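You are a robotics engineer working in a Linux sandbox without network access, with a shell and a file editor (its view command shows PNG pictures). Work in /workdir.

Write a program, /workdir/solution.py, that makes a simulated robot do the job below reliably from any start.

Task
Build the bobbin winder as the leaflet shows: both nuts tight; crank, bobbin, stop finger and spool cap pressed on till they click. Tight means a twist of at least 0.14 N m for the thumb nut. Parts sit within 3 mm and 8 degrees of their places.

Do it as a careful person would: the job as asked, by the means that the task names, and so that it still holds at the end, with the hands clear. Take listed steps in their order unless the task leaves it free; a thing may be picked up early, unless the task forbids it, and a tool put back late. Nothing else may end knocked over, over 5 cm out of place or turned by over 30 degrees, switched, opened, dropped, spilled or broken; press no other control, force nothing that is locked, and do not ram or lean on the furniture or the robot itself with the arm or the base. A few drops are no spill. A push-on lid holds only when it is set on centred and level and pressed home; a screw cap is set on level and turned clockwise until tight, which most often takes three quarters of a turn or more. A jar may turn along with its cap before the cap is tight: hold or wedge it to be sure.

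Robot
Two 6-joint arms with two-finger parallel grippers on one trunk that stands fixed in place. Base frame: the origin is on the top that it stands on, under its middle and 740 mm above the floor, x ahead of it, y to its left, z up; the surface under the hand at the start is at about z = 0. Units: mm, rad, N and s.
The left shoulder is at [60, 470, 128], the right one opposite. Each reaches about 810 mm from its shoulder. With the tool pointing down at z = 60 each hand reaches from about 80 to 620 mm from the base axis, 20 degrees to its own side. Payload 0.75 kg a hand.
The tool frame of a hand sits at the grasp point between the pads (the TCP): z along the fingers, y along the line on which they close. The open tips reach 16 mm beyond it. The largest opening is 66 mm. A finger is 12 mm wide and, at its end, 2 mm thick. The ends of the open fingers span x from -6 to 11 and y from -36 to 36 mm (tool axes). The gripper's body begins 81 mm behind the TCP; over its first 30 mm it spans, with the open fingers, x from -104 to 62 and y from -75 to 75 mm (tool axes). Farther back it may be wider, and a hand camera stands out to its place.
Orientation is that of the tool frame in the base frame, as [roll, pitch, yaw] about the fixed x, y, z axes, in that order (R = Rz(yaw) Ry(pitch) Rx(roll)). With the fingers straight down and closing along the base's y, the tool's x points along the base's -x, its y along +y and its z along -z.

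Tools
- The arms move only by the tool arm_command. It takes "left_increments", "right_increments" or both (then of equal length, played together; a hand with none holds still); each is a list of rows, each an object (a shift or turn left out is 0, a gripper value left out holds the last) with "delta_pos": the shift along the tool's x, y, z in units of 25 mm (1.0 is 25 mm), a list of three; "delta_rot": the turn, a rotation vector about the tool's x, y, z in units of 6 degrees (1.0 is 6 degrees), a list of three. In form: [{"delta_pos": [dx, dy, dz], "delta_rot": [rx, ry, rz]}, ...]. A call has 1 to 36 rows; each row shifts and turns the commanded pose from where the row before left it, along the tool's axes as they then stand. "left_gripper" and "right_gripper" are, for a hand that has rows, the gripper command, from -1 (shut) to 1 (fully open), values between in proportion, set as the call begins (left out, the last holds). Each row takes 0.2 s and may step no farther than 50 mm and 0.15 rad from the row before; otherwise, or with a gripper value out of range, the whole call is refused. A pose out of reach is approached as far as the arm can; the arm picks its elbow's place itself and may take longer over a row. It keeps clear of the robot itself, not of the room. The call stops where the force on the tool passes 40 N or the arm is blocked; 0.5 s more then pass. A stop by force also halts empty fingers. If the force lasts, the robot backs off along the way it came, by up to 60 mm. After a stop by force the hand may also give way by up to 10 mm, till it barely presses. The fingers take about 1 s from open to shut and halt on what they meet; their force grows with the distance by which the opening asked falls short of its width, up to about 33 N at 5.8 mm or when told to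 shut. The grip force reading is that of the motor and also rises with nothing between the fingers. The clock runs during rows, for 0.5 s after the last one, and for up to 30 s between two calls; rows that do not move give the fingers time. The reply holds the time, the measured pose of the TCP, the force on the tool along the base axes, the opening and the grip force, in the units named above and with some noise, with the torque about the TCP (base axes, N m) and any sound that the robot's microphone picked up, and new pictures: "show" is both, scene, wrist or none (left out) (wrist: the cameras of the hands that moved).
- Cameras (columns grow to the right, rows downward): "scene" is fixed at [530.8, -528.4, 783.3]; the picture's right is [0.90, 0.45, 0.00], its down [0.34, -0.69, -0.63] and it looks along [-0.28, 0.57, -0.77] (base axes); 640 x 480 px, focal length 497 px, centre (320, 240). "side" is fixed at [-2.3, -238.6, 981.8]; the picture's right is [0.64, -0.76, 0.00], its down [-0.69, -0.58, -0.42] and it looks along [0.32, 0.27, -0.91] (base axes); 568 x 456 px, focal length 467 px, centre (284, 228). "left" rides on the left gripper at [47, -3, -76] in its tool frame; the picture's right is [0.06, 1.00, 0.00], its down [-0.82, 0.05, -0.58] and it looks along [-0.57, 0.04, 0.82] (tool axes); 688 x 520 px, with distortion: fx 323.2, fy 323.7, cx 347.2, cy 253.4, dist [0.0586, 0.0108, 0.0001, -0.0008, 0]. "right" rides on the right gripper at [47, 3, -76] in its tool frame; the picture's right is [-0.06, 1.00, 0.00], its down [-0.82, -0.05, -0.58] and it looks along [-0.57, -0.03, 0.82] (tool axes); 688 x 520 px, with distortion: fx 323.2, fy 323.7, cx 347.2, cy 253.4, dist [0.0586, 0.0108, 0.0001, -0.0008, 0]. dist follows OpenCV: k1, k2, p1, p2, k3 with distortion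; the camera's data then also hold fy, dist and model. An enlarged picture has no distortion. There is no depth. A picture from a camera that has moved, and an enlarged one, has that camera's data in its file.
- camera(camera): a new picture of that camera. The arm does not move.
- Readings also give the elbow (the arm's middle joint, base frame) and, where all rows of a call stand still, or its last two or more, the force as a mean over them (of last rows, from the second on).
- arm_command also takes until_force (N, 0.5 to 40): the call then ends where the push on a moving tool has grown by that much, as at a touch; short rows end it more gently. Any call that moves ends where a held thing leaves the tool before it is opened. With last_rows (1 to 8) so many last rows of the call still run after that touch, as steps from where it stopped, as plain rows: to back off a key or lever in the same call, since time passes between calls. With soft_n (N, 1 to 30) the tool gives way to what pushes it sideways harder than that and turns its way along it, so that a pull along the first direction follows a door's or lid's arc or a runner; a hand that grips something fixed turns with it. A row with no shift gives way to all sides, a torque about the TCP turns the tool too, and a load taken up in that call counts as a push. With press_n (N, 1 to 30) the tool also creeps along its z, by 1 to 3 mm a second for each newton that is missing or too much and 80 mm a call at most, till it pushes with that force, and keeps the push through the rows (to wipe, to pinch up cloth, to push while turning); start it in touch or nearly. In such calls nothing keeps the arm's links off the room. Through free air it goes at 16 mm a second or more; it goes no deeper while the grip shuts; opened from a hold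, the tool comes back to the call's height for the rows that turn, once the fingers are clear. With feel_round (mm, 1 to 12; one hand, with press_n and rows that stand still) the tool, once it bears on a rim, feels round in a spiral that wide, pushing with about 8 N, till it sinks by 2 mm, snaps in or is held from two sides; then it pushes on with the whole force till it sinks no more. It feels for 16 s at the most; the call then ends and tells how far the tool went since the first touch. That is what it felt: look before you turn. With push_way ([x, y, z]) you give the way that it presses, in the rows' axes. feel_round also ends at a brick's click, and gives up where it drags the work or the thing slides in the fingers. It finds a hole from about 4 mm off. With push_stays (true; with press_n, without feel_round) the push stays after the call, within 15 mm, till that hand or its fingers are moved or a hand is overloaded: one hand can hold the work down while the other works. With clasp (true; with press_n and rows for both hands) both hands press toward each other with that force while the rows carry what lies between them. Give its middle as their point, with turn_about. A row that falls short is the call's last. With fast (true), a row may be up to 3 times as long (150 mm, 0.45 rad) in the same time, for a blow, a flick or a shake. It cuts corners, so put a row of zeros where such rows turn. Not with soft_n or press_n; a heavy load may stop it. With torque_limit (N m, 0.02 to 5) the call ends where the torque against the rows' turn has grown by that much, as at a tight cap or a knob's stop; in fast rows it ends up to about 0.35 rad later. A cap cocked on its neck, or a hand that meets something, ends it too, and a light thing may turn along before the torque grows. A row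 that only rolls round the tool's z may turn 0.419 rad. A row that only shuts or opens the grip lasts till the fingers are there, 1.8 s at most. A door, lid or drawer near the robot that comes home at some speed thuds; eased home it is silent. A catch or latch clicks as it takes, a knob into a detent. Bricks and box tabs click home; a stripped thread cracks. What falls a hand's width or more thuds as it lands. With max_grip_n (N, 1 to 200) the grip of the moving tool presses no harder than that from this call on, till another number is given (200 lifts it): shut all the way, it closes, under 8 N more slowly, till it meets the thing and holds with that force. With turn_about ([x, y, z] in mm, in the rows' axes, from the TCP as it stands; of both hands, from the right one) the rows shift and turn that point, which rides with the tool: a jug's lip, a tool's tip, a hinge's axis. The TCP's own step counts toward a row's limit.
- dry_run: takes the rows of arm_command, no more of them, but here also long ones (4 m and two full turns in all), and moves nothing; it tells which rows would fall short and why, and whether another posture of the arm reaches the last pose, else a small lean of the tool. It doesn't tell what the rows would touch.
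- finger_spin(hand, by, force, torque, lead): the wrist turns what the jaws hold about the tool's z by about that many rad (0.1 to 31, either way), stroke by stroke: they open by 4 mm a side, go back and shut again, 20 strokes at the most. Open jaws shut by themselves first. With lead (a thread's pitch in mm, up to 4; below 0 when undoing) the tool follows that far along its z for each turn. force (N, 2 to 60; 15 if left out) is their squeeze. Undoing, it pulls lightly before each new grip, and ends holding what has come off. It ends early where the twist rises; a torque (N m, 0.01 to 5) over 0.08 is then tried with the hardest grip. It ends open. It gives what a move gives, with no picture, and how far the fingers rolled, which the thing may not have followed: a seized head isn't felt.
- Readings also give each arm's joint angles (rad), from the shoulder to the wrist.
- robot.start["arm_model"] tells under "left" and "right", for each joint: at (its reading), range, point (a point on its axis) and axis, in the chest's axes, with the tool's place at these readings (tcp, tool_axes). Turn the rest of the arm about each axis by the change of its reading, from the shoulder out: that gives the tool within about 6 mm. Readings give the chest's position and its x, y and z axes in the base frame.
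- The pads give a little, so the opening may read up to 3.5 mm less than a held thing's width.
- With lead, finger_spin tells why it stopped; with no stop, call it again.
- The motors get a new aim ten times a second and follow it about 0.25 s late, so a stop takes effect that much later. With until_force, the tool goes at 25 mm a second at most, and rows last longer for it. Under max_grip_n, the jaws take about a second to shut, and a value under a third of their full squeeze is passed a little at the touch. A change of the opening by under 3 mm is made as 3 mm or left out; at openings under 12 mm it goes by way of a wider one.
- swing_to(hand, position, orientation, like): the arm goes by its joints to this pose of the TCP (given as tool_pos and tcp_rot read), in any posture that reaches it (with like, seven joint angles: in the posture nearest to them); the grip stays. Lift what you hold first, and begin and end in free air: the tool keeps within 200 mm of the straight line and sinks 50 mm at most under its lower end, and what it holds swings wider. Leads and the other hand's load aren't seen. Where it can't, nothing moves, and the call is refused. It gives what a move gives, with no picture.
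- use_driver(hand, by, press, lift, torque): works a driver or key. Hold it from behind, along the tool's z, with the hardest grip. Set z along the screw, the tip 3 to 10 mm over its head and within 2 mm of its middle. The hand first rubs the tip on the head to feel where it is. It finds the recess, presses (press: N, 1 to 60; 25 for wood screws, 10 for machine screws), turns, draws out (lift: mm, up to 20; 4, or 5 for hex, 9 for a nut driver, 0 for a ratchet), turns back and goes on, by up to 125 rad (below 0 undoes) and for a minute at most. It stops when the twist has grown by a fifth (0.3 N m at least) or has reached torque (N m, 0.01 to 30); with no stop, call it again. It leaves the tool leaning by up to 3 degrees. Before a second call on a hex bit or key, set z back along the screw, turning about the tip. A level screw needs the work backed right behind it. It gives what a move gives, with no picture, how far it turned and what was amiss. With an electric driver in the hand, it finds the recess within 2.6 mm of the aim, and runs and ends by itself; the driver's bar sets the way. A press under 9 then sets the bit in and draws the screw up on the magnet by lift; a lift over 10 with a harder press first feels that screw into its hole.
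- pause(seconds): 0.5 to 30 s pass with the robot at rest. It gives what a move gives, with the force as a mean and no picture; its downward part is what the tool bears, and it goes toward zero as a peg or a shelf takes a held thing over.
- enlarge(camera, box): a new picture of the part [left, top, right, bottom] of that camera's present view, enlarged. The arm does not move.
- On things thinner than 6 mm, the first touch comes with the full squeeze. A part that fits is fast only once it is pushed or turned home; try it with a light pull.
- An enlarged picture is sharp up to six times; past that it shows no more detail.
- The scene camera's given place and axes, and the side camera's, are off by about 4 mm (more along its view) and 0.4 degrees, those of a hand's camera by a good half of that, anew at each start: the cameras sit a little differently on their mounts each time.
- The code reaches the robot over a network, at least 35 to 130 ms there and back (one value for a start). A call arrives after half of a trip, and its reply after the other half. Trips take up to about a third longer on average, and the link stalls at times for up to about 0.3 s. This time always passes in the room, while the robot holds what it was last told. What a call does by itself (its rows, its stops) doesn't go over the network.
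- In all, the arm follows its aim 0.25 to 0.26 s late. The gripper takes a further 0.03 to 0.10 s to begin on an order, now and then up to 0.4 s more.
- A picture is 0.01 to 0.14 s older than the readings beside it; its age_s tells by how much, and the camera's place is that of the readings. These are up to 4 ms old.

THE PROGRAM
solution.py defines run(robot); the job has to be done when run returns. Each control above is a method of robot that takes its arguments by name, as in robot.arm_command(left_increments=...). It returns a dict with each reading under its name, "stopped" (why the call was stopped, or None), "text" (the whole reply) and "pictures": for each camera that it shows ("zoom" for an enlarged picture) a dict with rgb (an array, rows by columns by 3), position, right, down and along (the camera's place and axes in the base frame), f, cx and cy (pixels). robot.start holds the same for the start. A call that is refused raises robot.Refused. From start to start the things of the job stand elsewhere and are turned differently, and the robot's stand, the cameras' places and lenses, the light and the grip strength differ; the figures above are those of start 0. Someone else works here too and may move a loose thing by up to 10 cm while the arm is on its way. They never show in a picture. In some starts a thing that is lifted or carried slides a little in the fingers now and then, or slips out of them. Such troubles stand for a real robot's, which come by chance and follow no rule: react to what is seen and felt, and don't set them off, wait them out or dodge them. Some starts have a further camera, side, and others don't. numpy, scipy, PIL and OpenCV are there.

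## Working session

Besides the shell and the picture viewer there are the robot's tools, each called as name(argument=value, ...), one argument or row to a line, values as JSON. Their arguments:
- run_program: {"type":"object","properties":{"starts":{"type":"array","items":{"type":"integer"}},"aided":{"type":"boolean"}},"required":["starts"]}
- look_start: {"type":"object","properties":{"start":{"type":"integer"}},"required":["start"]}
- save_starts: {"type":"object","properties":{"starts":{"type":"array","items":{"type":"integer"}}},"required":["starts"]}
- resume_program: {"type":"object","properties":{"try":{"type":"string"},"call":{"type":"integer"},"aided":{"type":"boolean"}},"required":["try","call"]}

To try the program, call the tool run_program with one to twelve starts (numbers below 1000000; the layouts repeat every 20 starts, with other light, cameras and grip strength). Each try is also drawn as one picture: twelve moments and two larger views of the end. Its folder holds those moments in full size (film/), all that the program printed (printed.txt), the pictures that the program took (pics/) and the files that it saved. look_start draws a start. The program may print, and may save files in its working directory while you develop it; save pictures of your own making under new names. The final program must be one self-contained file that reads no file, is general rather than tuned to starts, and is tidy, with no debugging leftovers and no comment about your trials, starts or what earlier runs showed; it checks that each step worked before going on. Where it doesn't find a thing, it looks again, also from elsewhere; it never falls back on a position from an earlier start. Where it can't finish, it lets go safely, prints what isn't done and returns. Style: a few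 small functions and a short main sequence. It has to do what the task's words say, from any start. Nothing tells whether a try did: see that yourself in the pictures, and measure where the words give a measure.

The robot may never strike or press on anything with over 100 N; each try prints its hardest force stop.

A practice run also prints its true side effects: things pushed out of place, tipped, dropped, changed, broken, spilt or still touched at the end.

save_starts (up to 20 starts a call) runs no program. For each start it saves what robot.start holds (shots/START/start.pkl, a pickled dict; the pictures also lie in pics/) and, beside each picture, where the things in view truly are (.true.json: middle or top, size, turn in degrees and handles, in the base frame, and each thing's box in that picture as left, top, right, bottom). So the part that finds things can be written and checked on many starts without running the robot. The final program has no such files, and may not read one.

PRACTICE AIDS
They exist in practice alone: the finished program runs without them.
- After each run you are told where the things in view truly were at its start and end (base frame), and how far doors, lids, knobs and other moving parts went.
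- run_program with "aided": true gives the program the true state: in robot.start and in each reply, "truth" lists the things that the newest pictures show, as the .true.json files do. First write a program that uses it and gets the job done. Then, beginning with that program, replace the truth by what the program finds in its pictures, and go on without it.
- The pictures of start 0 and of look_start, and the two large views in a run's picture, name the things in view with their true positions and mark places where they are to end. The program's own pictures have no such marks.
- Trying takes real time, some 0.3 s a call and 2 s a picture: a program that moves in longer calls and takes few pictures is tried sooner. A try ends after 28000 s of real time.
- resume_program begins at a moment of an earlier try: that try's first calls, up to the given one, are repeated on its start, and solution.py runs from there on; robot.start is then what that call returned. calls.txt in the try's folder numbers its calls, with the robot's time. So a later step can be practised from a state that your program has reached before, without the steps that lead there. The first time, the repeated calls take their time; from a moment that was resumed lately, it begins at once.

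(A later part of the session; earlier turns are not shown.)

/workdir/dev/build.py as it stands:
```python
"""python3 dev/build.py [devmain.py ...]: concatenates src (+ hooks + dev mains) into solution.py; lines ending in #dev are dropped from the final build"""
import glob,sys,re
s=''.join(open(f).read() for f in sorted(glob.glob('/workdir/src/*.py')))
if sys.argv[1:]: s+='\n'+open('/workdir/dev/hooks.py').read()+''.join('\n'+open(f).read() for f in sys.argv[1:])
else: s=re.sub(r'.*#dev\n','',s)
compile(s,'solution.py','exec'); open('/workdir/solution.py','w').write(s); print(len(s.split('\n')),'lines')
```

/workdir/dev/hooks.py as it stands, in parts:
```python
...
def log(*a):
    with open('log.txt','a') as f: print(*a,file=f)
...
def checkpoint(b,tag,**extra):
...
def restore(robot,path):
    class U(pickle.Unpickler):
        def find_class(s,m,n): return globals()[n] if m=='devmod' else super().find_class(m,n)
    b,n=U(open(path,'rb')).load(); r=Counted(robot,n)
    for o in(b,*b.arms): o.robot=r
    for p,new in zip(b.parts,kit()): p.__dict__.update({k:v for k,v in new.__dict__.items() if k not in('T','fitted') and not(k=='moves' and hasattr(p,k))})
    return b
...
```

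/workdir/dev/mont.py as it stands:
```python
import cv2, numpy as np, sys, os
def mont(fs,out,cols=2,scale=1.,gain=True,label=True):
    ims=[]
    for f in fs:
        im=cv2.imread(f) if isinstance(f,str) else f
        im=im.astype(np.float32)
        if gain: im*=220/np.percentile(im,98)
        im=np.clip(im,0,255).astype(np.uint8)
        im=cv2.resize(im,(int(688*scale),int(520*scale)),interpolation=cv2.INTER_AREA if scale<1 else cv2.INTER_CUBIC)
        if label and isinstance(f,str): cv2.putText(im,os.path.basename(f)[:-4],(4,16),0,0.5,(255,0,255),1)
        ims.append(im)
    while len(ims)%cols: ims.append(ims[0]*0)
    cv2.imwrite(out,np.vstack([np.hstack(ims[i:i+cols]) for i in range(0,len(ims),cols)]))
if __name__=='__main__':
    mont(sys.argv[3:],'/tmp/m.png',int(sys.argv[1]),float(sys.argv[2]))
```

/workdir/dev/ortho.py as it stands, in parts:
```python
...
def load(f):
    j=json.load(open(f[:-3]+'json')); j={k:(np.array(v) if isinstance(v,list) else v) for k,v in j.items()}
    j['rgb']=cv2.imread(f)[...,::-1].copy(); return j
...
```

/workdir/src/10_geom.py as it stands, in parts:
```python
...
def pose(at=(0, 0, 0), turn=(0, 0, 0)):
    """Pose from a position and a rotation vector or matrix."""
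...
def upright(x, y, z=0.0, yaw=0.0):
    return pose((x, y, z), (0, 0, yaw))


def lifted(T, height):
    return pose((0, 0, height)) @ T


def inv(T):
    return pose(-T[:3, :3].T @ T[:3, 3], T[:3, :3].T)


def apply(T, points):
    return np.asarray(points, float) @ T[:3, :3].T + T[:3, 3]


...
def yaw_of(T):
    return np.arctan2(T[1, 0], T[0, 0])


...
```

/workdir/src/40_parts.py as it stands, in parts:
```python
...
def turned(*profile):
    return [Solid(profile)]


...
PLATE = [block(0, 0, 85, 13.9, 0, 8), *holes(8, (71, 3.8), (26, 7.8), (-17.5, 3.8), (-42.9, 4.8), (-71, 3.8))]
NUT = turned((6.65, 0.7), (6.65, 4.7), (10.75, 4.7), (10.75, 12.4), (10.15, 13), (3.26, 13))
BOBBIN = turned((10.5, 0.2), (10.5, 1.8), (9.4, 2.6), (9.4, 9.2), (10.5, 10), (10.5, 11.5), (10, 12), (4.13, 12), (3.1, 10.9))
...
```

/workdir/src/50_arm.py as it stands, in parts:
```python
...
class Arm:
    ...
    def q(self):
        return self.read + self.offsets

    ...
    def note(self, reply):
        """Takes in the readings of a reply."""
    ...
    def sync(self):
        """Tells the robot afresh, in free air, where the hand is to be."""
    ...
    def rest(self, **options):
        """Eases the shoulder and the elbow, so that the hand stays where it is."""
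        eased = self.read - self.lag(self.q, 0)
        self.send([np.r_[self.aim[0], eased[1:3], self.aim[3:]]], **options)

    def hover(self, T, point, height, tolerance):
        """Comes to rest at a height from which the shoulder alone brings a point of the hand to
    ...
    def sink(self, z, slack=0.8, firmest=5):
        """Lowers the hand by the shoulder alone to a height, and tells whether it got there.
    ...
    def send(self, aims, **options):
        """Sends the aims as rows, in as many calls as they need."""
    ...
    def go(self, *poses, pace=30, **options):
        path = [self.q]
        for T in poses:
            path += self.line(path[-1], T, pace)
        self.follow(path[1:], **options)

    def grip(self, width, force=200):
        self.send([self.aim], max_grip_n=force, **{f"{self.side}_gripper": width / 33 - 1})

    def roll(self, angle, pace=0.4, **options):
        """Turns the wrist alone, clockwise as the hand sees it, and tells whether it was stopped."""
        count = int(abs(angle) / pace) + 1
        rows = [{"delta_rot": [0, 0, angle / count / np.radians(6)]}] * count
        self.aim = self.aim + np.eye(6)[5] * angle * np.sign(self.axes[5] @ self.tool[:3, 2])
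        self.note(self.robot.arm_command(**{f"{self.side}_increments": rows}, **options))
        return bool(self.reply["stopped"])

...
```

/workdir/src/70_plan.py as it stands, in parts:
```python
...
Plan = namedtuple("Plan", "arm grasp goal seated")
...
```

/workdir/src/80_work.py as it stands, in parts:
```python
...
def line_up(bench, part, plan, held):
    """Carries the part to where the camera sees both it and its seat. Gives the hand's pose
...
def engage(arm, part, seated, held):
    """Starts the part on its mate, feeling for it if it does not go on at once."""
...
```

```bash
cd /workdir && grep -B12 "engage 383" runs/023_start0/log.txt | cut -c1-200; grep -h "engage\|felt\|down [0-9]" runs/02[01]_start0/log.txt | cut -c1-200; python3 dev/mont.py 2 1 runs/023_start0/376_held.jpg runs/023_start0/377_base.jpg
```

```text
  set down [ 0.94  0.34  0.96  0.34 -0.38 -0.3 ] [-2.  -2.6 10.7]
thumb nut seen 364 [ 0.38 -0.91  1.69 -0.19 -0.03 -0.  ] score 0.85 share 0.83
      hover z 5.8 [ 0.57 -0.42  0.16]
      sink left -0.9 beyond 0.0 [-5.6 -3.9  1.2]
  grasp [ 0.02 -0.84 -0.79  0.09  0.07  0.04] width 20.4
  held 372 [ 0.49  0.01  1.15 -0.07  0.45  0.  ] tilt 0.1 share 0.90 pinch [-0.17  0.01 11.56]
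  held 376 [-0.1   0.02  0.09 -0.09 -0.2   0.  ] tilt 0.4 share 0.89 pinch [-0.23  0.01 11.65]
  base 377 [ 0.91  0.68 -0.09  0.13  0.28  0.19] share 0.77
      hover z 3.9 [ 0.93 -0.12  0.21]
      hover z 4.2 [-1.12  0.1  -0.05]
      hover z 4.5 [-0.17 -0.02 -0.03]
      sink left 6.7 beyond 5.8 [-4.  -8.8 10.7]
   engage 383 [ 0.07  1.53  2.23  0.36 -0.16  0.11] F [-4.  -8.8 10.7] w 20.4
   engage 73 [-1.33 -0.36 -6.63 -0.52 -0.12  0.04] F [-1.2 -5.9 -0.3] w 12.9
   engage 105 [-1.07 -0.02 -2.28  0.75  0.18  0.26] F [-2.6 10.4  2.1] w 20.4
   engage 117 [ 2.55 -0.36 -1.22 -0.14  0.23  0.22] F [-2.3  8.9  5.1] w 20.4
   felt 118 [ -0.25  -0.56 -26.58   0.43  -0.29   0.41] F [ 2.4 -2.9  3.3] w 20.4
   engage 137 [-2.04  0.49 -1.34 -0.06  0.22 -0.11] F [-1.1  5.9  8.3] w 20.4
   felt 138 [ -0.03  -0.66 -26.41   0.02   0.04   0.08] F [ 0.1  1.7 -0.3] w 20.4
   engage 154 [-1.    2.71 -1.46  0.65 -0.07 -0.46] F [ 0.7 -1.   9.7] w 20.4
   felt 155 [  0.12  -0.21 -26.77   0.74   0.04  -0.59] F [ 1.2 -6.6  2.3] w 20.4
   engage 177 [-0.04 -0.2  -5.17  0.5   0.36  0.2 ] F [-2.6 10.  -0.5] w 20.4
   engage 191 [ 1.78  2.3  -1.05  0.04 -0.16 -0.42] F [-3.  11.2  5.4] w 20.4
   felt 192 [ -0.09  -0.14 -26.3   -0.62  -0.57  -0.48] F [ 2.4 -5.   3.5] w 20.4
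   engage 207 [-3.75 -2.25 -1.82  0.27  0.53 -0.04] F [-3.6 10.2  6.9] w 20.4
   felt 208 [-12.25  -5.35  -1.78   0.16   0.04  -0.9 ] F [  4.6 -15.3  11.1] w 20.4
   engage 224 [-0.45  0.4  -2.24  0.21 -0.18 -0.23] F [-0.6  2.   4.8] w 20.4
   engage 257 [-0.35  1.11 -5.    0.55 -0.22  0.  ] F [-2.3  9.9  0.2] w 31.1
   engage 289 [-0.01 -0.41 -5.59  0.11 -0.29 -0.09] F [-0.7  2.1  1.5] w 16.6
   engage 321 [-0.93 -1.06 -4.75 -0.66 -0.02  0.05] F [-2.  -6.5 -0.5] w 27.0
   down 3 lead 23.6 322 [ -0.17  -0.13 -23.61   0.04   0.2   -0.11] F [ 0.9  4.1 15.4] w 27.0
```

View /tmp/m.png

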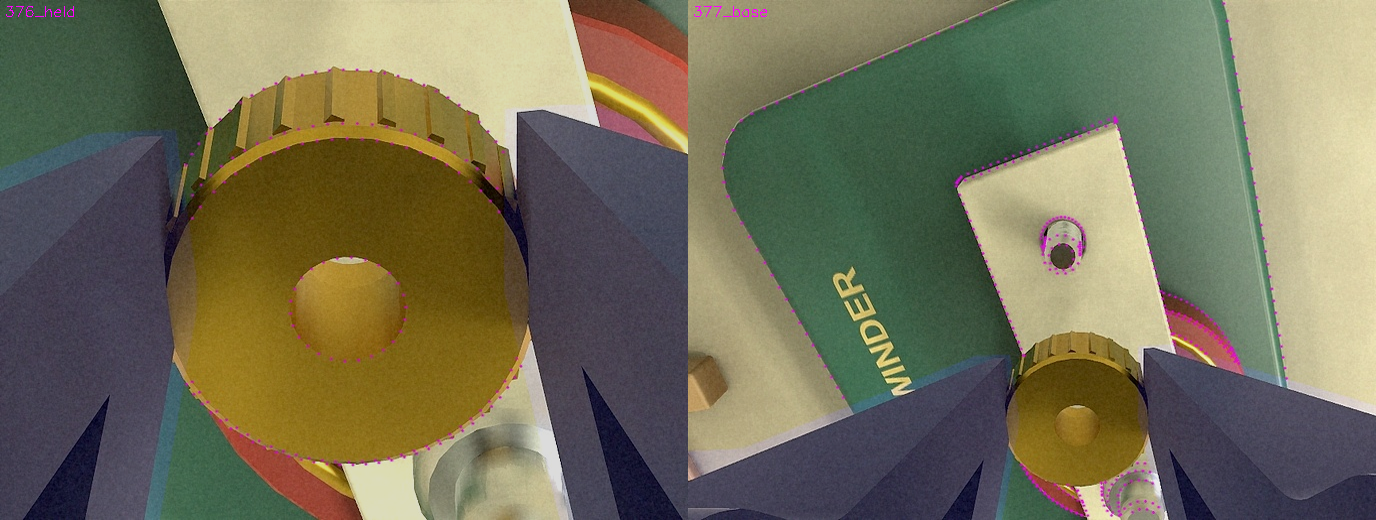

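```bash
cd /workdir && cat > /tmp/k.py <<'E'
import pickle,numpy as np,glob
np.set_printoptions(precision=3,suppress=True,linewidth=200)
for f in sorted(glob.glob('runs/*/jl.pkl')):
    JL=pickle.load(open(f,'rb'))
    for side in('right','left'):
        R=[r for r in JL if r[0]==side and not r[5]]
        if len(R)<20: continue
        lag=np.array([r[2]-r[1] for r in R]); tau=np.array([r[7][:3].T@r[3]/1000+r[7][3:].T@np.array(r[4]) for r in R])
        Jz=np.array([r[7][2]/1000 for r in R])
        out=[]
        for j in range(6):
            A=np.c_[tau[:,j],np.ones(len(R)),Jz[:,j]] if j in(1,2) else np.c_[tau[:,j],np.ones(len(R))]
            c,res=np.linalg.lstsq(A,lag[:,j],rcond=None)[:2]
            out.append('J%d k=%.1f off %s rms %.1f (tau sd %.2f)'%(j+1,1/c[0],c[1:]*1e3,1e3*np.std(A@c-lag[:,j]),tau[:,j].std()))
        print(f,side,len(R)); print('\n'.join(out))
E
python3 /tmp/k.py; python3 - <<'E'
import pickle
t=pickle.load(open('/workdir/dev/truth20.pkl','rb'))
seen={}
for L in (t.values() if isinstance(t,dict) else t):
    for x in L: seen.setdefault(x['name'],x)
for k,v in seen.items(): print(k,v.get('size'),v.get('foot_top_z'))
E
```

```text
runs/021_start0/jl.pkl right 26
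J1 k=192.5 off [-1.237] rms 1.9 (tau sd 0.27)
J2 k=203.4 off [  2.452 -36.267] rms 11.8 (tau sd 1.85)
J3 k=375.4 off [ 6.578 -0.313] rms 3.8 (tau sd 2.00)
J4 k=-764.6 off [0.438] rms 1.5 (tau sd 0.11)
J5 k=-605.7 off [0.699] rms 4.8 (tau sd 0.98)
J6 k=-78.9 off [-1.247] rms 2.8 (tau sd 0.03)
runs/022_start0/jl.pkl right 52
J1 k=669.2 off [-1.32] rms 1.9 (tau sd 0.29)
J2 k=129.5 off [12.835 -7.554] rms 8.4 (tau sd 1.31)
J3 k=430.8 off [7.477 7.387] rms 3.4 (tau sd 1.46)
J4 k=-514.4 off [0.093] rms 2.8 (tau sd 0.13)
J5 k=-1033.8 off [0.297] rms 4.0 (tau sd 0.81)
J6 k=20.5 off [-0.729] rms 3.3 (tau sd 0.03)
drive wheel [54.0, 54.0, 48.0] [0.0, 48.0]
idler hub [29.0, 29.0, 14.0] [0.0, 14.0]
rubber tyre [32.0, 32.0, 9.0] [0.0, 9.0]
spindle [18.0, 18.0, 45.0] [0.0, 45.0]
bridge plate [170.0, 28.0, 8.0] [12.0, 20.0]
spool pin [6.0, 6.0, 82.0] [8.0, 90.0]
felt pad [34.0, 34.0, 4.0] [18.0, 22.0]
thread spool [30.0, 30.0, 52.0] [0.0, 52.0]
thread guide [6.0, 14.0, 48.0] [8.0, 56.0]
thumb nut [22.0, 22.0, 13.0] [0.0, 13.0]
crank [49.0, 18.0, 29.0] [-3.0, 20.0]
bobbin [21.0, 21.0, 12.0] [0.0, 12.0]
stop finger [14.0, 31.0, 11.0] [0.0, 11.0]
spool cap [32.0, 32.0, 12.0] [0.0, 12.0]
pin rest [150.0, 44.0, 26.0] [0.0, 26.0]
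bridge rest [122.0, 50.0, 12.0] [0.0, 12.0]
winder base [250.0, 104.0, 58.0] [0.0, 58.0]
```

```bash
cd /workdir && python3 - <<'E'
s=open('src/40_parts.py').read()
s=s.replace("NUT = turned((6.65, 0.7), (6.65, 4.7), (10.75, 4.7), (10.75, 12.4), (10.15, 13), (3.26, 13))","NUT = turned((6.8, 0.7), (6.8, 4.8), (10.95, 4.8), (10.95, 12.4), (10.35, 13), (3.3, 13))")
open('src/40_parts.py','w').write(s)
E
cat > dev/m_nut.py <<'E'
def nut_truth(arm,at):
    arm.send([arm.aim],show='wrist')
    for t in arm.reply.get('truth',[]):
        if t['name']=='thumb nut' and t['centre'][2]>30 and norm(np.array(t['centre'][:2])-at[:2])<30: log('      truth',t['centre'],t['foot_top_z'],t['tilt'],t['yaw'])
        if t['name']=='winder base' and (t['centre'][:2]!=[220,-20] or t['yaw']!=-90): log('      base',t['centre'],t['yaw'])
def run(robot):
    res=open('/workdir/dev/resume.txt').read().split()
    b=restore(robot,res[0]); part=b.parts[int(res[1])]
    e=b.extra; arm=[a for a in b.arms if a.side==e['side']][0]; seated,held=e['seated'],e['held']
    if not e.get('went'):
        plan=Plan(arm,None,inv(b.base)@seated@held,True); plan=Plan(arm,None,part.seat@upright(0,0,0,yaw_of(inv(part.seat)@plan.goal)),True)
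        for k in range(3):
            arm.go(lifted(arm.hand,12),pace=4)
            seated,held=line_up(b,part,plan,held)
            if engage(arm,part,seated,held): break
        checkpoint(b,'eng',side=arm.side,seated=seated,held=held,went=True)
    nut=seated@held
    def st(tag): log(tag,b.robot.n,'t %.0f'%b.robot.clock,'tip',apply(arm.hand,(0,0,16.2))-nut[:3,3],'q6 %.2f'%arm.q[5],'lag',(arm.read-arm.aim)*1e3,'F',arm.force,'M',arm.reply[arm.side+'_ft_torque'],'w',arm.width,arm.reply[arm.side+'_grasp_force'])
    st('start'); nut_truth(arm,nut[:3,3])
    arm.rest(); st('rested')
    for k in range(10):
        stopped=arm.roll(2.6-arm.q[5],torque_limit=.1); st('rolled'); nut_truth(arm,nut[:3,3])
        if stopped: break
        arm.grip(28)
        arm.roll(-2.6-arm.q[5]); st('back')
        T=pose(nut[:3,3]-apply(arm.hand,(0,0,16.2)))@arm.hand
        top=apply(arm.hand,(0,0,16.2))[2]-nut[2,3]
        z=max(7.5,14.5-k*.8)
        arm.hover(lifted(T,z),(0,0,16.2),4,.7); arm.sink(T[2,3]+z)
        arm.grip(0,15); st('shut')
        if arm.width<15: break
E
python3 dev/build.py dev/m_nut.py; echo "/workdir/runs/023_start0/cp_eng.pkl 5" > dev/resume.txt
```

```text
1219 lines
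```

resume_program(
  try="023_start0",
  call=383,
  aided=true,
)

```text
start 0: the program ran to its end; ended at 744 s after 82 calls; force stops 0; side effects: winder nut0 is still touched; picture: runs/024_start0/film.png
truly, at the start (base frame, mm): drive wheel middle [409.0, -213.0, 24.0], turned -56.0 degrees; idler hub middle [338.0, 364.0, 7.0], turned 83.0 degrees; rubber tyre middle [362.0, 229.0, 5.0], turned -157.0 degrees; spindle middle [430.0, 352.0, 23.0], turned 24.0 degrees; bridge plate middle [338.0, -53.0, 16.0], turned -100.0 degrees; spool pin middle [296.0, 150.0, 49.0], turned -89.0 degrees; felt pad middle [294.0, 254.0, 20.0], turned -89.0 degrees; thread spool middle [203.0, 394.0, 26.0], turned -97.0 degrees; thread guide middle [295.0, 202.0, 32.0], turned -89.0 degrees; thumb nut middle [481.0, -251.0, 7.0], turned 100.0 degrees; thumb nut middle [266.0, -340.0, 7.0], turned 145.0 degrees; crank middle [185.0, -277.0, 8.0], turned 6.0 degrees; bobbin middle [325.0, 68.0, 6.0], turned 76.0 degrees; stop finger middle [277.0, -193.0, 6.0], turned -72.0 degrees; spool cap middle [59.0, -181.0, 6.0], turned -130.0 degrees; pin rest middle [295.0, 202.0, 13.0], turned -89.0 degrees
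truly, at the end (base frame, mm): drive wheel middle [206.0, -66.0, 42.0], turned -29.0 degrees; bridge plate middle [206.0, -40.0, 38.0], turned -90.0 degrees; spool pin middle [296.0, 150.0, 49.0], turned -89.0 degrees; felt pad middle [294.0, 254.0, 20.0], turned -89.0 degrees; thread spool middle [203.0, 394.0, 26.0], turned -97.0 degrees; thread guide middle [295.0, 202.0, 32.0], turned -89.0 degrees; thumb nut middle [206.0, -111.0, 48.0], turned -63.0 degrees; thumb nut middle [266.0, -340.0, 7.0], turned 145.0 degrees; crank middle [185.0, -277.0, 8.0], turned 6.0 degrees; bobbin middle [325.0, 68.0, 6.0], turned 76.0 degrees; stop finger middle [277.0, -193.0, 6.0], turned -72.0 degrees; spool cap middle [59.0, -181.0, 6.0], turned -130.0 degrees; winder base middle [220.0, -21.0, 29.0], turned -90.0 degrees; bridge rest middle [339.0, -52.0, 6.0], turned -100.0 degrees; pin rest middle [295.0, 202.0, 13.0], turned -89.0 degrees; thread cone middle [600.0, 475.0, 57.0], turned -20.0 degrees
```

```bash
cd /workdir && cat runs/024_start0/log.txt | grep -v "sink left" | cut -c1-220
```

```text
  held 387 [-0.18 -0.02  1.12 -0.12  2.28  0.  ] tilt 2.6 share 0.89 pinch [-0.85 -0.03 12.78]
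  base 388 [ 0.89  0.78 -0.24  0.14  0.32  0.09] share 0.77
      hover z 4.0 [ 0.77 -0.53  0.03]
      hover z 4.2 [ 0.18 -0.73  0.15]
      hover z 4.4 [-0.74 -0.18  0.04]
      hover z 4.6 [ 1.49 -0.57  0.22]
      hover z 4.9 [-0.1  -0.45  0.27]
   engage 397 [-0.94 -0.72 -3.67 -0.67 -0.04  0.38] F [-2.4 -6.9  5.2] w 20.4
CHECKPOINT eng 397 clock 630.6
start 397 t 631 tip [-1.09 -1.32 14.48] q6 -0.15 lag [-5.02 -2.75  4.04  0.63  2.41 -5.37] F [-2.4 -6.9  5.2] M [0.19, -0.09, 0.02] w 20.4 32.8
      truth [206.0, -110.0, 54.0] [48.0, 61.0] 0 -59.0
rested 399 t 632 tip [-1.18 -1.35 14.49] q6 -0.15 lag [-4.14 20.94  6.17 -0.84  4.63 -2.67] F [-0.3 -2.5 -2.5] M [0.1, 0.16, 0.01] w 20.4 33.1
rolled 400 t 635 tip [-1.    0.53 14.44] q6 2.59 lag [ -1.52  20.33   7.5   -3.16  -5.89 -16.21] F [ 1.9  2.6 -5.3] M [-0.17, 0.0, 0.03] w 20.4 32.9
      truth [206.0, -110.0, 54.0] [48.0, 61.0] 0 144.0
back 403 t 640 tip [-1.29 -0.15 15.32] q6 -2.59 lag [-1.99 19.35  5.47 -2.22  1.12 10.68] F [-0.3 -2.  -1. ] M [0.06, -0.03, -0.04] w 28.1 0.0
      hover z 6.2 [ 0.7   2.44 -0.  ]
      hover z 6.8 [-0.52 -0.04 -0.14]
shut 408 t 647 tip [-1.62 -0.89 12.01] q6 -2.59 lag [-0.99  5.62  6.19 -4.3   0.46  4.3 ] F [-2.5 -7.7  3.5] M [0.18, -0.05, -0.02] w 20.7 12.8
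rolled 409 t 650 tip [-0.81 -0.8  11.8 ] q6 2.59 lag [-2.65  7.34  4.46 -4.56  1.   -7.05] F [-1.5 -6.  -0.2] M [0.15, -0.14, 0.03] w 20.7 13.1
      truth [206.0, -110.0, 53.0] [47.0, 60.0] 0 -155.0
back 412 t 655 tip [-1.28  0.33 11.68] q6 -2.59 lag [-1.54  9.14  2.32 -2.4  -0.2  11.74] F [0.6 0.9 1.8] M [-0.23, 0.07, 0.03] w 27.8 0.1
      hover z 5.3 [ 0.63 -0.16 -0.06]
shut 416 t 660 tip [-0.19  0.19 12.22] q6 -2.59 lag [ 1.31  3.28  5.8  -0.17 -1.3  -0.16] F [-1.4 -0.8  4.7] M [-0.2, -0.01, 0.07] w 20.7 12.5
rolled 417 t 664 tip [-1.12  0.23 11.79] q6 2.60 lag [ 2.9   4.63  5.41  1.26  0.39 -0.91] F [-1.4  0.1  1.7] M [-0.18, 0.11, 0.04] w 20.7 16.5
      truth [206.0, -110.0, 52.0] [46.0, 59.0] 0 -94.0
back 420 t 669 tip [ 0.64 -0.61 11.2 ] q6 -2.58 lag [-0.38  7.1   3.99 -2.35  2.31 19.22] F [-1.6 -2.4  0.1] M [0.11, -0.02, -0.03] w 27.8 0.1
      hover z 4.9 [-1.01  0.73 -0.41]
      hover z 5.2 [-0.16  0.01 -0.41]
shut 425 t 676 tip [-0.45 -0.39 12.67] q6 -2.57 lag [-3.13  1.35  6.53 -4.04 -4.14  2.08] F [ 0.6 -3.   3.7] M [-0.06, -0.1, 0.02] w 20.7 11.8
rolled 426 t 679 tip [-1.3   0.16 12.03] q6 2.58 lag [ -1.4    4.32   4.54  -2.27  -2.71 -14.05] F [ 0.1 -4.3  0.6] M [-0.16, 0.08, 0.05] w 20.7 16.4
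      truth [206.0, -110.0, 52.0] [45.0, 58.0] 0 -32.0
back 429 t 684 tip [-1.48 -0.07 11.54] q6 -2.59 lag [-0.17  5.62  4.5  -4.45 -1.88 11.74] F [-0.1 -3.   1.6] M [0.08, -0.02, -0.03] w 27.8 0.0
      hover z 5.3 [-0.42  0.05 -0.14]
shut 433 t 689 tip [ 0.05  0.18 10.55] q6 -2.60 lag [-0.05  4.22  5.78 -0.76 -0.88 -2.38] F [-2.6 -3.5  2.3] M [-0.08, -0.01, 0.02] w 20.7 12.3
rolled 434 t 692 tip [-1.21  0.32 10.01] q6 2.60 lag [ 1.43  5.58  5.83  2.66  0.28 -6.75] F [-1.8 -0.2  2.2] M [-0.17, 0.22, -0.02] w 20.7 15.7
      truth [206.0, -110.0, 51.0] [44.0, 57.0] 0 26.0
back 437 t 697 tip [ 0.79 -0.26 10.05] q6 -2.59 lag [-0.81  6.27  4.62 -3.63  0.88 14.  ] F [0.  0.4 1.6] M [-0.22, 0.07, 0.01] w 27.8 0.0
      hover z 4.1 [-1.68  0.52 -0.29]
      hover z 4.4 [-0.51  0.3  -0.39]
shut 443 t 706 tip [0.09 0.22 9.53] q6 -2.58 lag [-4.11  2.9   6.46 -6.73 -1.34  3.26] F [-2.  -5.9  3.5] M [0.09, -0.02, 0.02] w 20.7 16.3
rolled 444 t 709 tip [-1.38  0.22  8.88] q6 2.58 lag [ -2.54   5.02   5.84  -2.76   1.56 -12.04] F [-0.6 -2.4  3.7] M [-0.22, 0.25, 0.04] w 20.7 15.8
      truth [206.0, -110.0, 50.0] [43.0, 56.0] 0 87.0
back 447 t 714 tip [-1.4   1.05  8.68] q6 -2.59 lag [-1.18  6.92  3.71 -3.93  0.75 10.09] F [-2.2 -5.2  0.2] M [0.18, -0.13, 0.02] w 27.8 0.0
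      hover z 2.3 [ 0.6  -2.05  0.1 ]
      hover z 2.7 [ 0.4   0.85 -0.12]
      hover z 2.9 [ 0.63  0.8  -0.1 ]
      hover z 3.1 [ 0.59 -0.15 -0.  ]
shut 454 t 724 tip [-0.66 -0.58 10.76] q6 -2.59 lag [ 1.51  4.7   5.23 -1.65 -3.13 -0.05] F [-2.6 -4.9  0.7] M [0.34, 0.02, 0.0] w 20.7 16.2
rolled 455 t 727 tip [-0.93 -0.56 10.4 ] q6 2.58 lag [ -0.31   6.98   3.28   3.41  -0.26 -15.22] F [-2.3 -1.8  1.2] M [0.04, 0.15, -0.02] w 20.7 16.1
      truth [206.0, -110.0, 49.0] [43.0, 56.0] 0 146.0
back 458 t 732 tip [ 0.47 -1.05 10.25] q6 -2.59 lag [-0.79  8.27  1.95 -3.3   1.03 10.24] F [-1.7 -3.  -0.3] M [0.16, -0.07, 0.01] w 27.8 0.0
      hover z 5.1 [-0.39  1.99 -0.07]
      hover z 5.5 [-0.67 -0.49 -0.22]
shut 463 t 739 tip [-0.71 -0.36  9.07] q6 -2.58 lag [-3.86  3.45  4.4  -2.56 -2.38 -2.93] F [-1.6 -5.4  2.1] M [0.15, -0.17, -0.01] w 21.1 12.2
   call 464 arm_command | clock: 742.8 / right joints allow a turn about the tool's z of: [0.698, -5.236] / stopped in row 13 (right hand): the torque grew by the amount asked; the commanded pose is now the measured one
rolled 464 t 743 tip [-7.11  9.11  8.56] q6 2.28 lag [0. 0. 0. 0. 0. 0.] F [-0.6  7.2 -1.1] M [0.02, 0.02, 0.05] w 9.2 3.2
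      truth [206.0, -111.0, 48.0] [42.0, 55.0] 0 -63.0
      base [220.0, -21.0, 29.0] -90.0
```

```bash
cd /workdir && cat > dev/m_nut2.py <<'E'
def nut_truth(arm,at):
    arm.send([arm.aim],show='wrist')
    for t in arm.reply.get('truth',[]):
        if t['name']=='thumb nut' and t['centre'][2]>30 and norm(np.array(t['centre'][:2])-at[:2])<30: log('      truth',t['centre'],t['foot_top_z'],t['tilt'],t['yaw'],{k:v for k,v in t.items() if k not in('name','centre','foot_top_z','tilt','yaw','size','box')})
        if t['name']=='winder base' and (t['centre'][:2]!=[220,-20] or t['yaw']!=-90): log('      base',t['centre'],t['yaw'])
def run(robot):
    b=restore(robot,'/workdir/runs/024_start0/cp_eng.pkl'); part=b.parts[5]; b.robot.n=458
    e=b.extra; arm=[a for a in b.arms if a.side==e['side']][0]; seated,held=e['seated'],e['held']
    arm.note(robot.start); arm.sync(); log(list(robot.start.keys()))
    nut=seated@held
    def st(tag): log(tag,b.robot.n,'t %.0f'%b.robot.clock,'tip',apply(arm.hand,(0,0,16.2))-nut[:3,3],'q6 %.3f'%arm.q[5],'lag6 %.1f'%((arm.read-arm.aim)[5]*1e3),'F',arm.force,'M',arm.reply[arm.side+'_ft_torque'][2],'w',arm.width,arm.reply[arm.side+'_grasp_force'])
    def regrip(x,force):
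        arm.grip(28)
        T=pose(nut[:3,3]-apply(arm.hand,(x,0,16.2)))@arm.hand
        arm.hover(lifted(T,6),(x,0,16.2),4,.7); arm.sink(T[2,3]+6)
        arm.rest(); arm.grip(0,force); st('shut')
    regrip(1.3,12)
    for k in range(2):
        stopped=arm.roll(2.6,.1,torque_limit=.08); st('rolled'); nut_truth(arm,nut[:3,3])
        if stopped: break
    arm.grip(28); arm.sync(); arm.roll(-arm.q[5]); regrip(2.7,200); nut_truth(arm,nut[:3,3])
    for k in range(16):
        arm.roll(.012 if k<10 else .03); arm.send([arm.aim]*3); st('step')
        if k%4==3: nut_truth(arm,nut[:3,3])
E
python3 dev/build.py dev/m_nut2.py
```

```text
1212 lines
```

resume_program(
  try="024_start0",
  call=458,
  aided=true,
)

```text
start 0: the program ran to its end; ended at 804 s after 59 calls; force stops 0; side effects: winder nut0 is still touched; picture: runs/025_start0/film.png
truly, at the start (base frame, mm): drive wheel middle [409.0, -213.0, 24.0], turned -56.0 degrees; idler hub middle [338.0, 364.0, 7.0], turned 83.0 degrees; rubber tyre middle [362.0, 229.0, 5.0], turned -157.0 degrees; spindle middle [430.0, 352.0, 23.0], turned 24.0 degrees; bridge plate middle [338.0, -53.0, 16.0], turned -100.0 degrees; spool pin middle [296.0, 150.0, 49.0], turned -89.0 degrees; felt pad middle [294.0, 254.0, 20.0], turned -89.0 degrees; thread spool middle [203.0, 394.0, 26.0], turned -97.0 degrees; thread guide middle [295.0, 202.0, 32.0], turned -89.0 degrees; thumb nut middle [481.0, -251.0, 7.0], turned 100.0 degrees; thumb nut middle [266.0, -340.0, 7.0], turned 145.0 degrees; crank middle [185.0, -277.0, 8.0], turned 6.0 degrees; bobbin middle [325.0, 68.0, 6.0], turned 76.0 degrees; stop finger middle [277.0, -193.0, 6.0], turned -72.0 degrees; spool cap middle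 [59.0, -181.0, 6.0], turned -130.0 degrees; pin rest middle [295.0, 202.0, 13.0], turned -89.0 degrees
truly, at the end (base frame, mm): drive wheel middle [206.0, -65.0, 42.0], turned -29.0 degrees; spindle middle [206.0, 4.0, 41.0], turned -39.0 degrees; bridge plate middle [206.0, -38.0, 38.0], turned -90.0 degrees; spool pin middle [296.0, 150.0, 49.0], turned -89.0 degrees; felt pad middle [294.0, 254.0, 20.0], turned -89.0 degrees; thread spool middle [203.0, 394.0, 26.0], turned -97.0 degrees; thread guide middle [295.0, 202.0, 32.0], turned -89.0 degrees; thumb nut middle [206.0, -110.0, 48.0], turned -71.0 degrees; thumb nut middle [266.0, -340.0, 7.0], turned 145.0 degrees; crank middle [185.0, -277.0, 8.0], turned 6.0 degrees; bobbin middle [325.0, 68.0, 6.0], turned 76.0 degrees; stop finger middle [277.0, -193.0, 6.0], turned -72.0 degrees; spool cap middle [59.0, -181.0, 6.0], turned -130.0 degrees; winder base middle [220.0, -20.0, 29.0], turned -90.0 degrees; bridge rest middle [339.0, -52.0, 6.0], turned -100.0 degrees; pin rest middle [295.0, 202.0, 13.0], turned -89.0 degrees
```

```bash
cd /workdir && cat runs/025_start0/log.txt | grep -v "sink left\|hover z" | cut -c1-320
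```

```text
['stopped', 'text', 'clock', 'left_tool_pos', 'left_tcp_rot', 'left_ft_force', 'left_ft_torque', 'left_width', 'left_grasp_force', 'left_joint angles', 'left_elbow', 'right_tool_pos', 'right_tcp_rot', 'right_ft_force', 'right_ft_torque', 'right_width', 'right_grasp_force', 'right_joint angles', 'right_elbow', "right jo
shut 465 t 740 tip [-1.79 -1.27  4.74] q6 -2.587 lag6 -2.5 F [0.3 0.9 0.3] M 0.02 w 21.1 9.8
rolled 466 t 748 tip [-0.86  0.06  4.67] q6 0.013 lag6 -3.0 F [2.8 0.1 0.7] M 0.01 w 20.7 9.5
      truth [206.0, -110.0, 49.0] [42.0, 55.0] 0 -5.0 {}
   call 468 arm_command | clock: 755.3 / right joints allow a turn about the tool's z of: [1.396, -4.538] / stopped in row 18 (right hand): the torque grew by the amount asked; the commanded pose is now the measured one
rolled 468 t 755 tip [-3.65  0.18  4.63] q6 1.554 lag6 0.0 F [0.  1.5 2.4] M -0.02 w 21.1 9.7
      truth [206.0, -110.0, 48.0] [42.0, 55.0] 0 -61.0 {}
shut 480 t 769 tip [0.17 3.03 5.9 ] q6 0.003 lag6 0.1 F [ 0.9 -0.8  0.7] M 0.05 w 20.4 33.4
      truth [206.0, -110.0, 48.0] [42.0, 55.0] 0 -61.0 {}
step 483 t 772 tip [0.17 3.03 5.9 ] q6 0.004 lag6 -11.0 F [ 0.3 -0.3 -0.1] M 0.11 w 20.4 32.8
step 485 t 774 tip [0.18 3.04 5.91] q6 0.008 lag6 -18.3 F [1.6 1.1 0. ] M 0.13 w 20.4 33.1
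step 487 t 776 tip [0.17 3.03 5.9 ] q6 0.020 lag6 -18.9 F [1.2 0.6 0. ] M 0.17 w 20.4 33.0
step 489 t 778 tip [0.16 3.03 5.89] q6 0.033 lag6 -17.7 F [0.  0.6 0.9] M 0.17 w 20.4 33.0
      truth [206.0, -110.0, 48.0] [42.0, 55.0] 0 -62.0 {}
step 492 t 780 tip [0.28 3.05 5.91] q6 0.046 lag6 -16.8 F [1.3 0.  1.5] M 0.2 w 20.7 33.3
step 494 t 782 tip [0.27 2.95 5.91] q6 0.056 lag6 -18.5 F [ 0.9  0.3 -0.3] M 0.25 w 20.7 33.1
step 496 t 784 tip [0.26 2.92 5.89] q6 0.067 lag6 -19.2 F [ 0.   0.9 -0.1] M 0.22 w 20.7 33.4
step 498 t 786 tip [0.38 2.93 5.9 ] q6 0.077 lag6 -21.1 F [ 0.5  0.5 -0.3] M 0.21 w 20.7 33.2
      truth [206.0, -110.0, 48.0] [42.0, 55.0] 0 -65.0 {}
step 501 t 789 tip [0.37 2.94 5.9 ] q6 0.089 lag6 -21.8 F [1.2 0.9 0.5] M 0.19 w 20.7 33.1
step 503 t 791 tip [0.36 2.94 5.9 ] q6 0.100 lag6 -22.4 F [ 1.  -0.3 -0.7] M 0.24 w 20.7 32.9
step 505 t 793 tip [0.51 2.73 6.02] q6 0.135 lag6 -17.3 F [ 0.6 -1.   0.6] M 0.24 w 20.7 33.1
step 507 t 794 tip [0.52 2.75 6.03] q6 0.161 lag6 -21.8 F [0.9 0.3 0.2] M 0.26 w 20.7 33.1
      truth [206.0, -110.0, 48.0] [42.0, 55.0] 0 -69.0 {}
step 510 t 797 tip [0.91 2.53 6.01] q6 0.190 lag6 -22.1 F [ 1.1 -0.9  0.5] M 0.25 w 20.7 32.7
step 512 t 799 tip [1.03 2.56 6.03] q6 0.222 lag6 -20.2 F [ 1.2  0.3 -0.6] M 0.27 w 20.7 32.9
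step 514 t 801 tip [1.14 2.44 6.13] q6 0.254 lag6 -18.9 F [-0.1 -3.7 -0.7] M 0.22 w 20.7 33.2
step 516 t 803 tip [1.25 2.45 6.14] q6 0.285 lag6 -17.2 F [ 0.3 -3.  -0.6] M 0.18 w 20.7 33.3
      truth [206.0, -110.0, 48.0] [42.0, 55.0] 0 -71.0 {}
```

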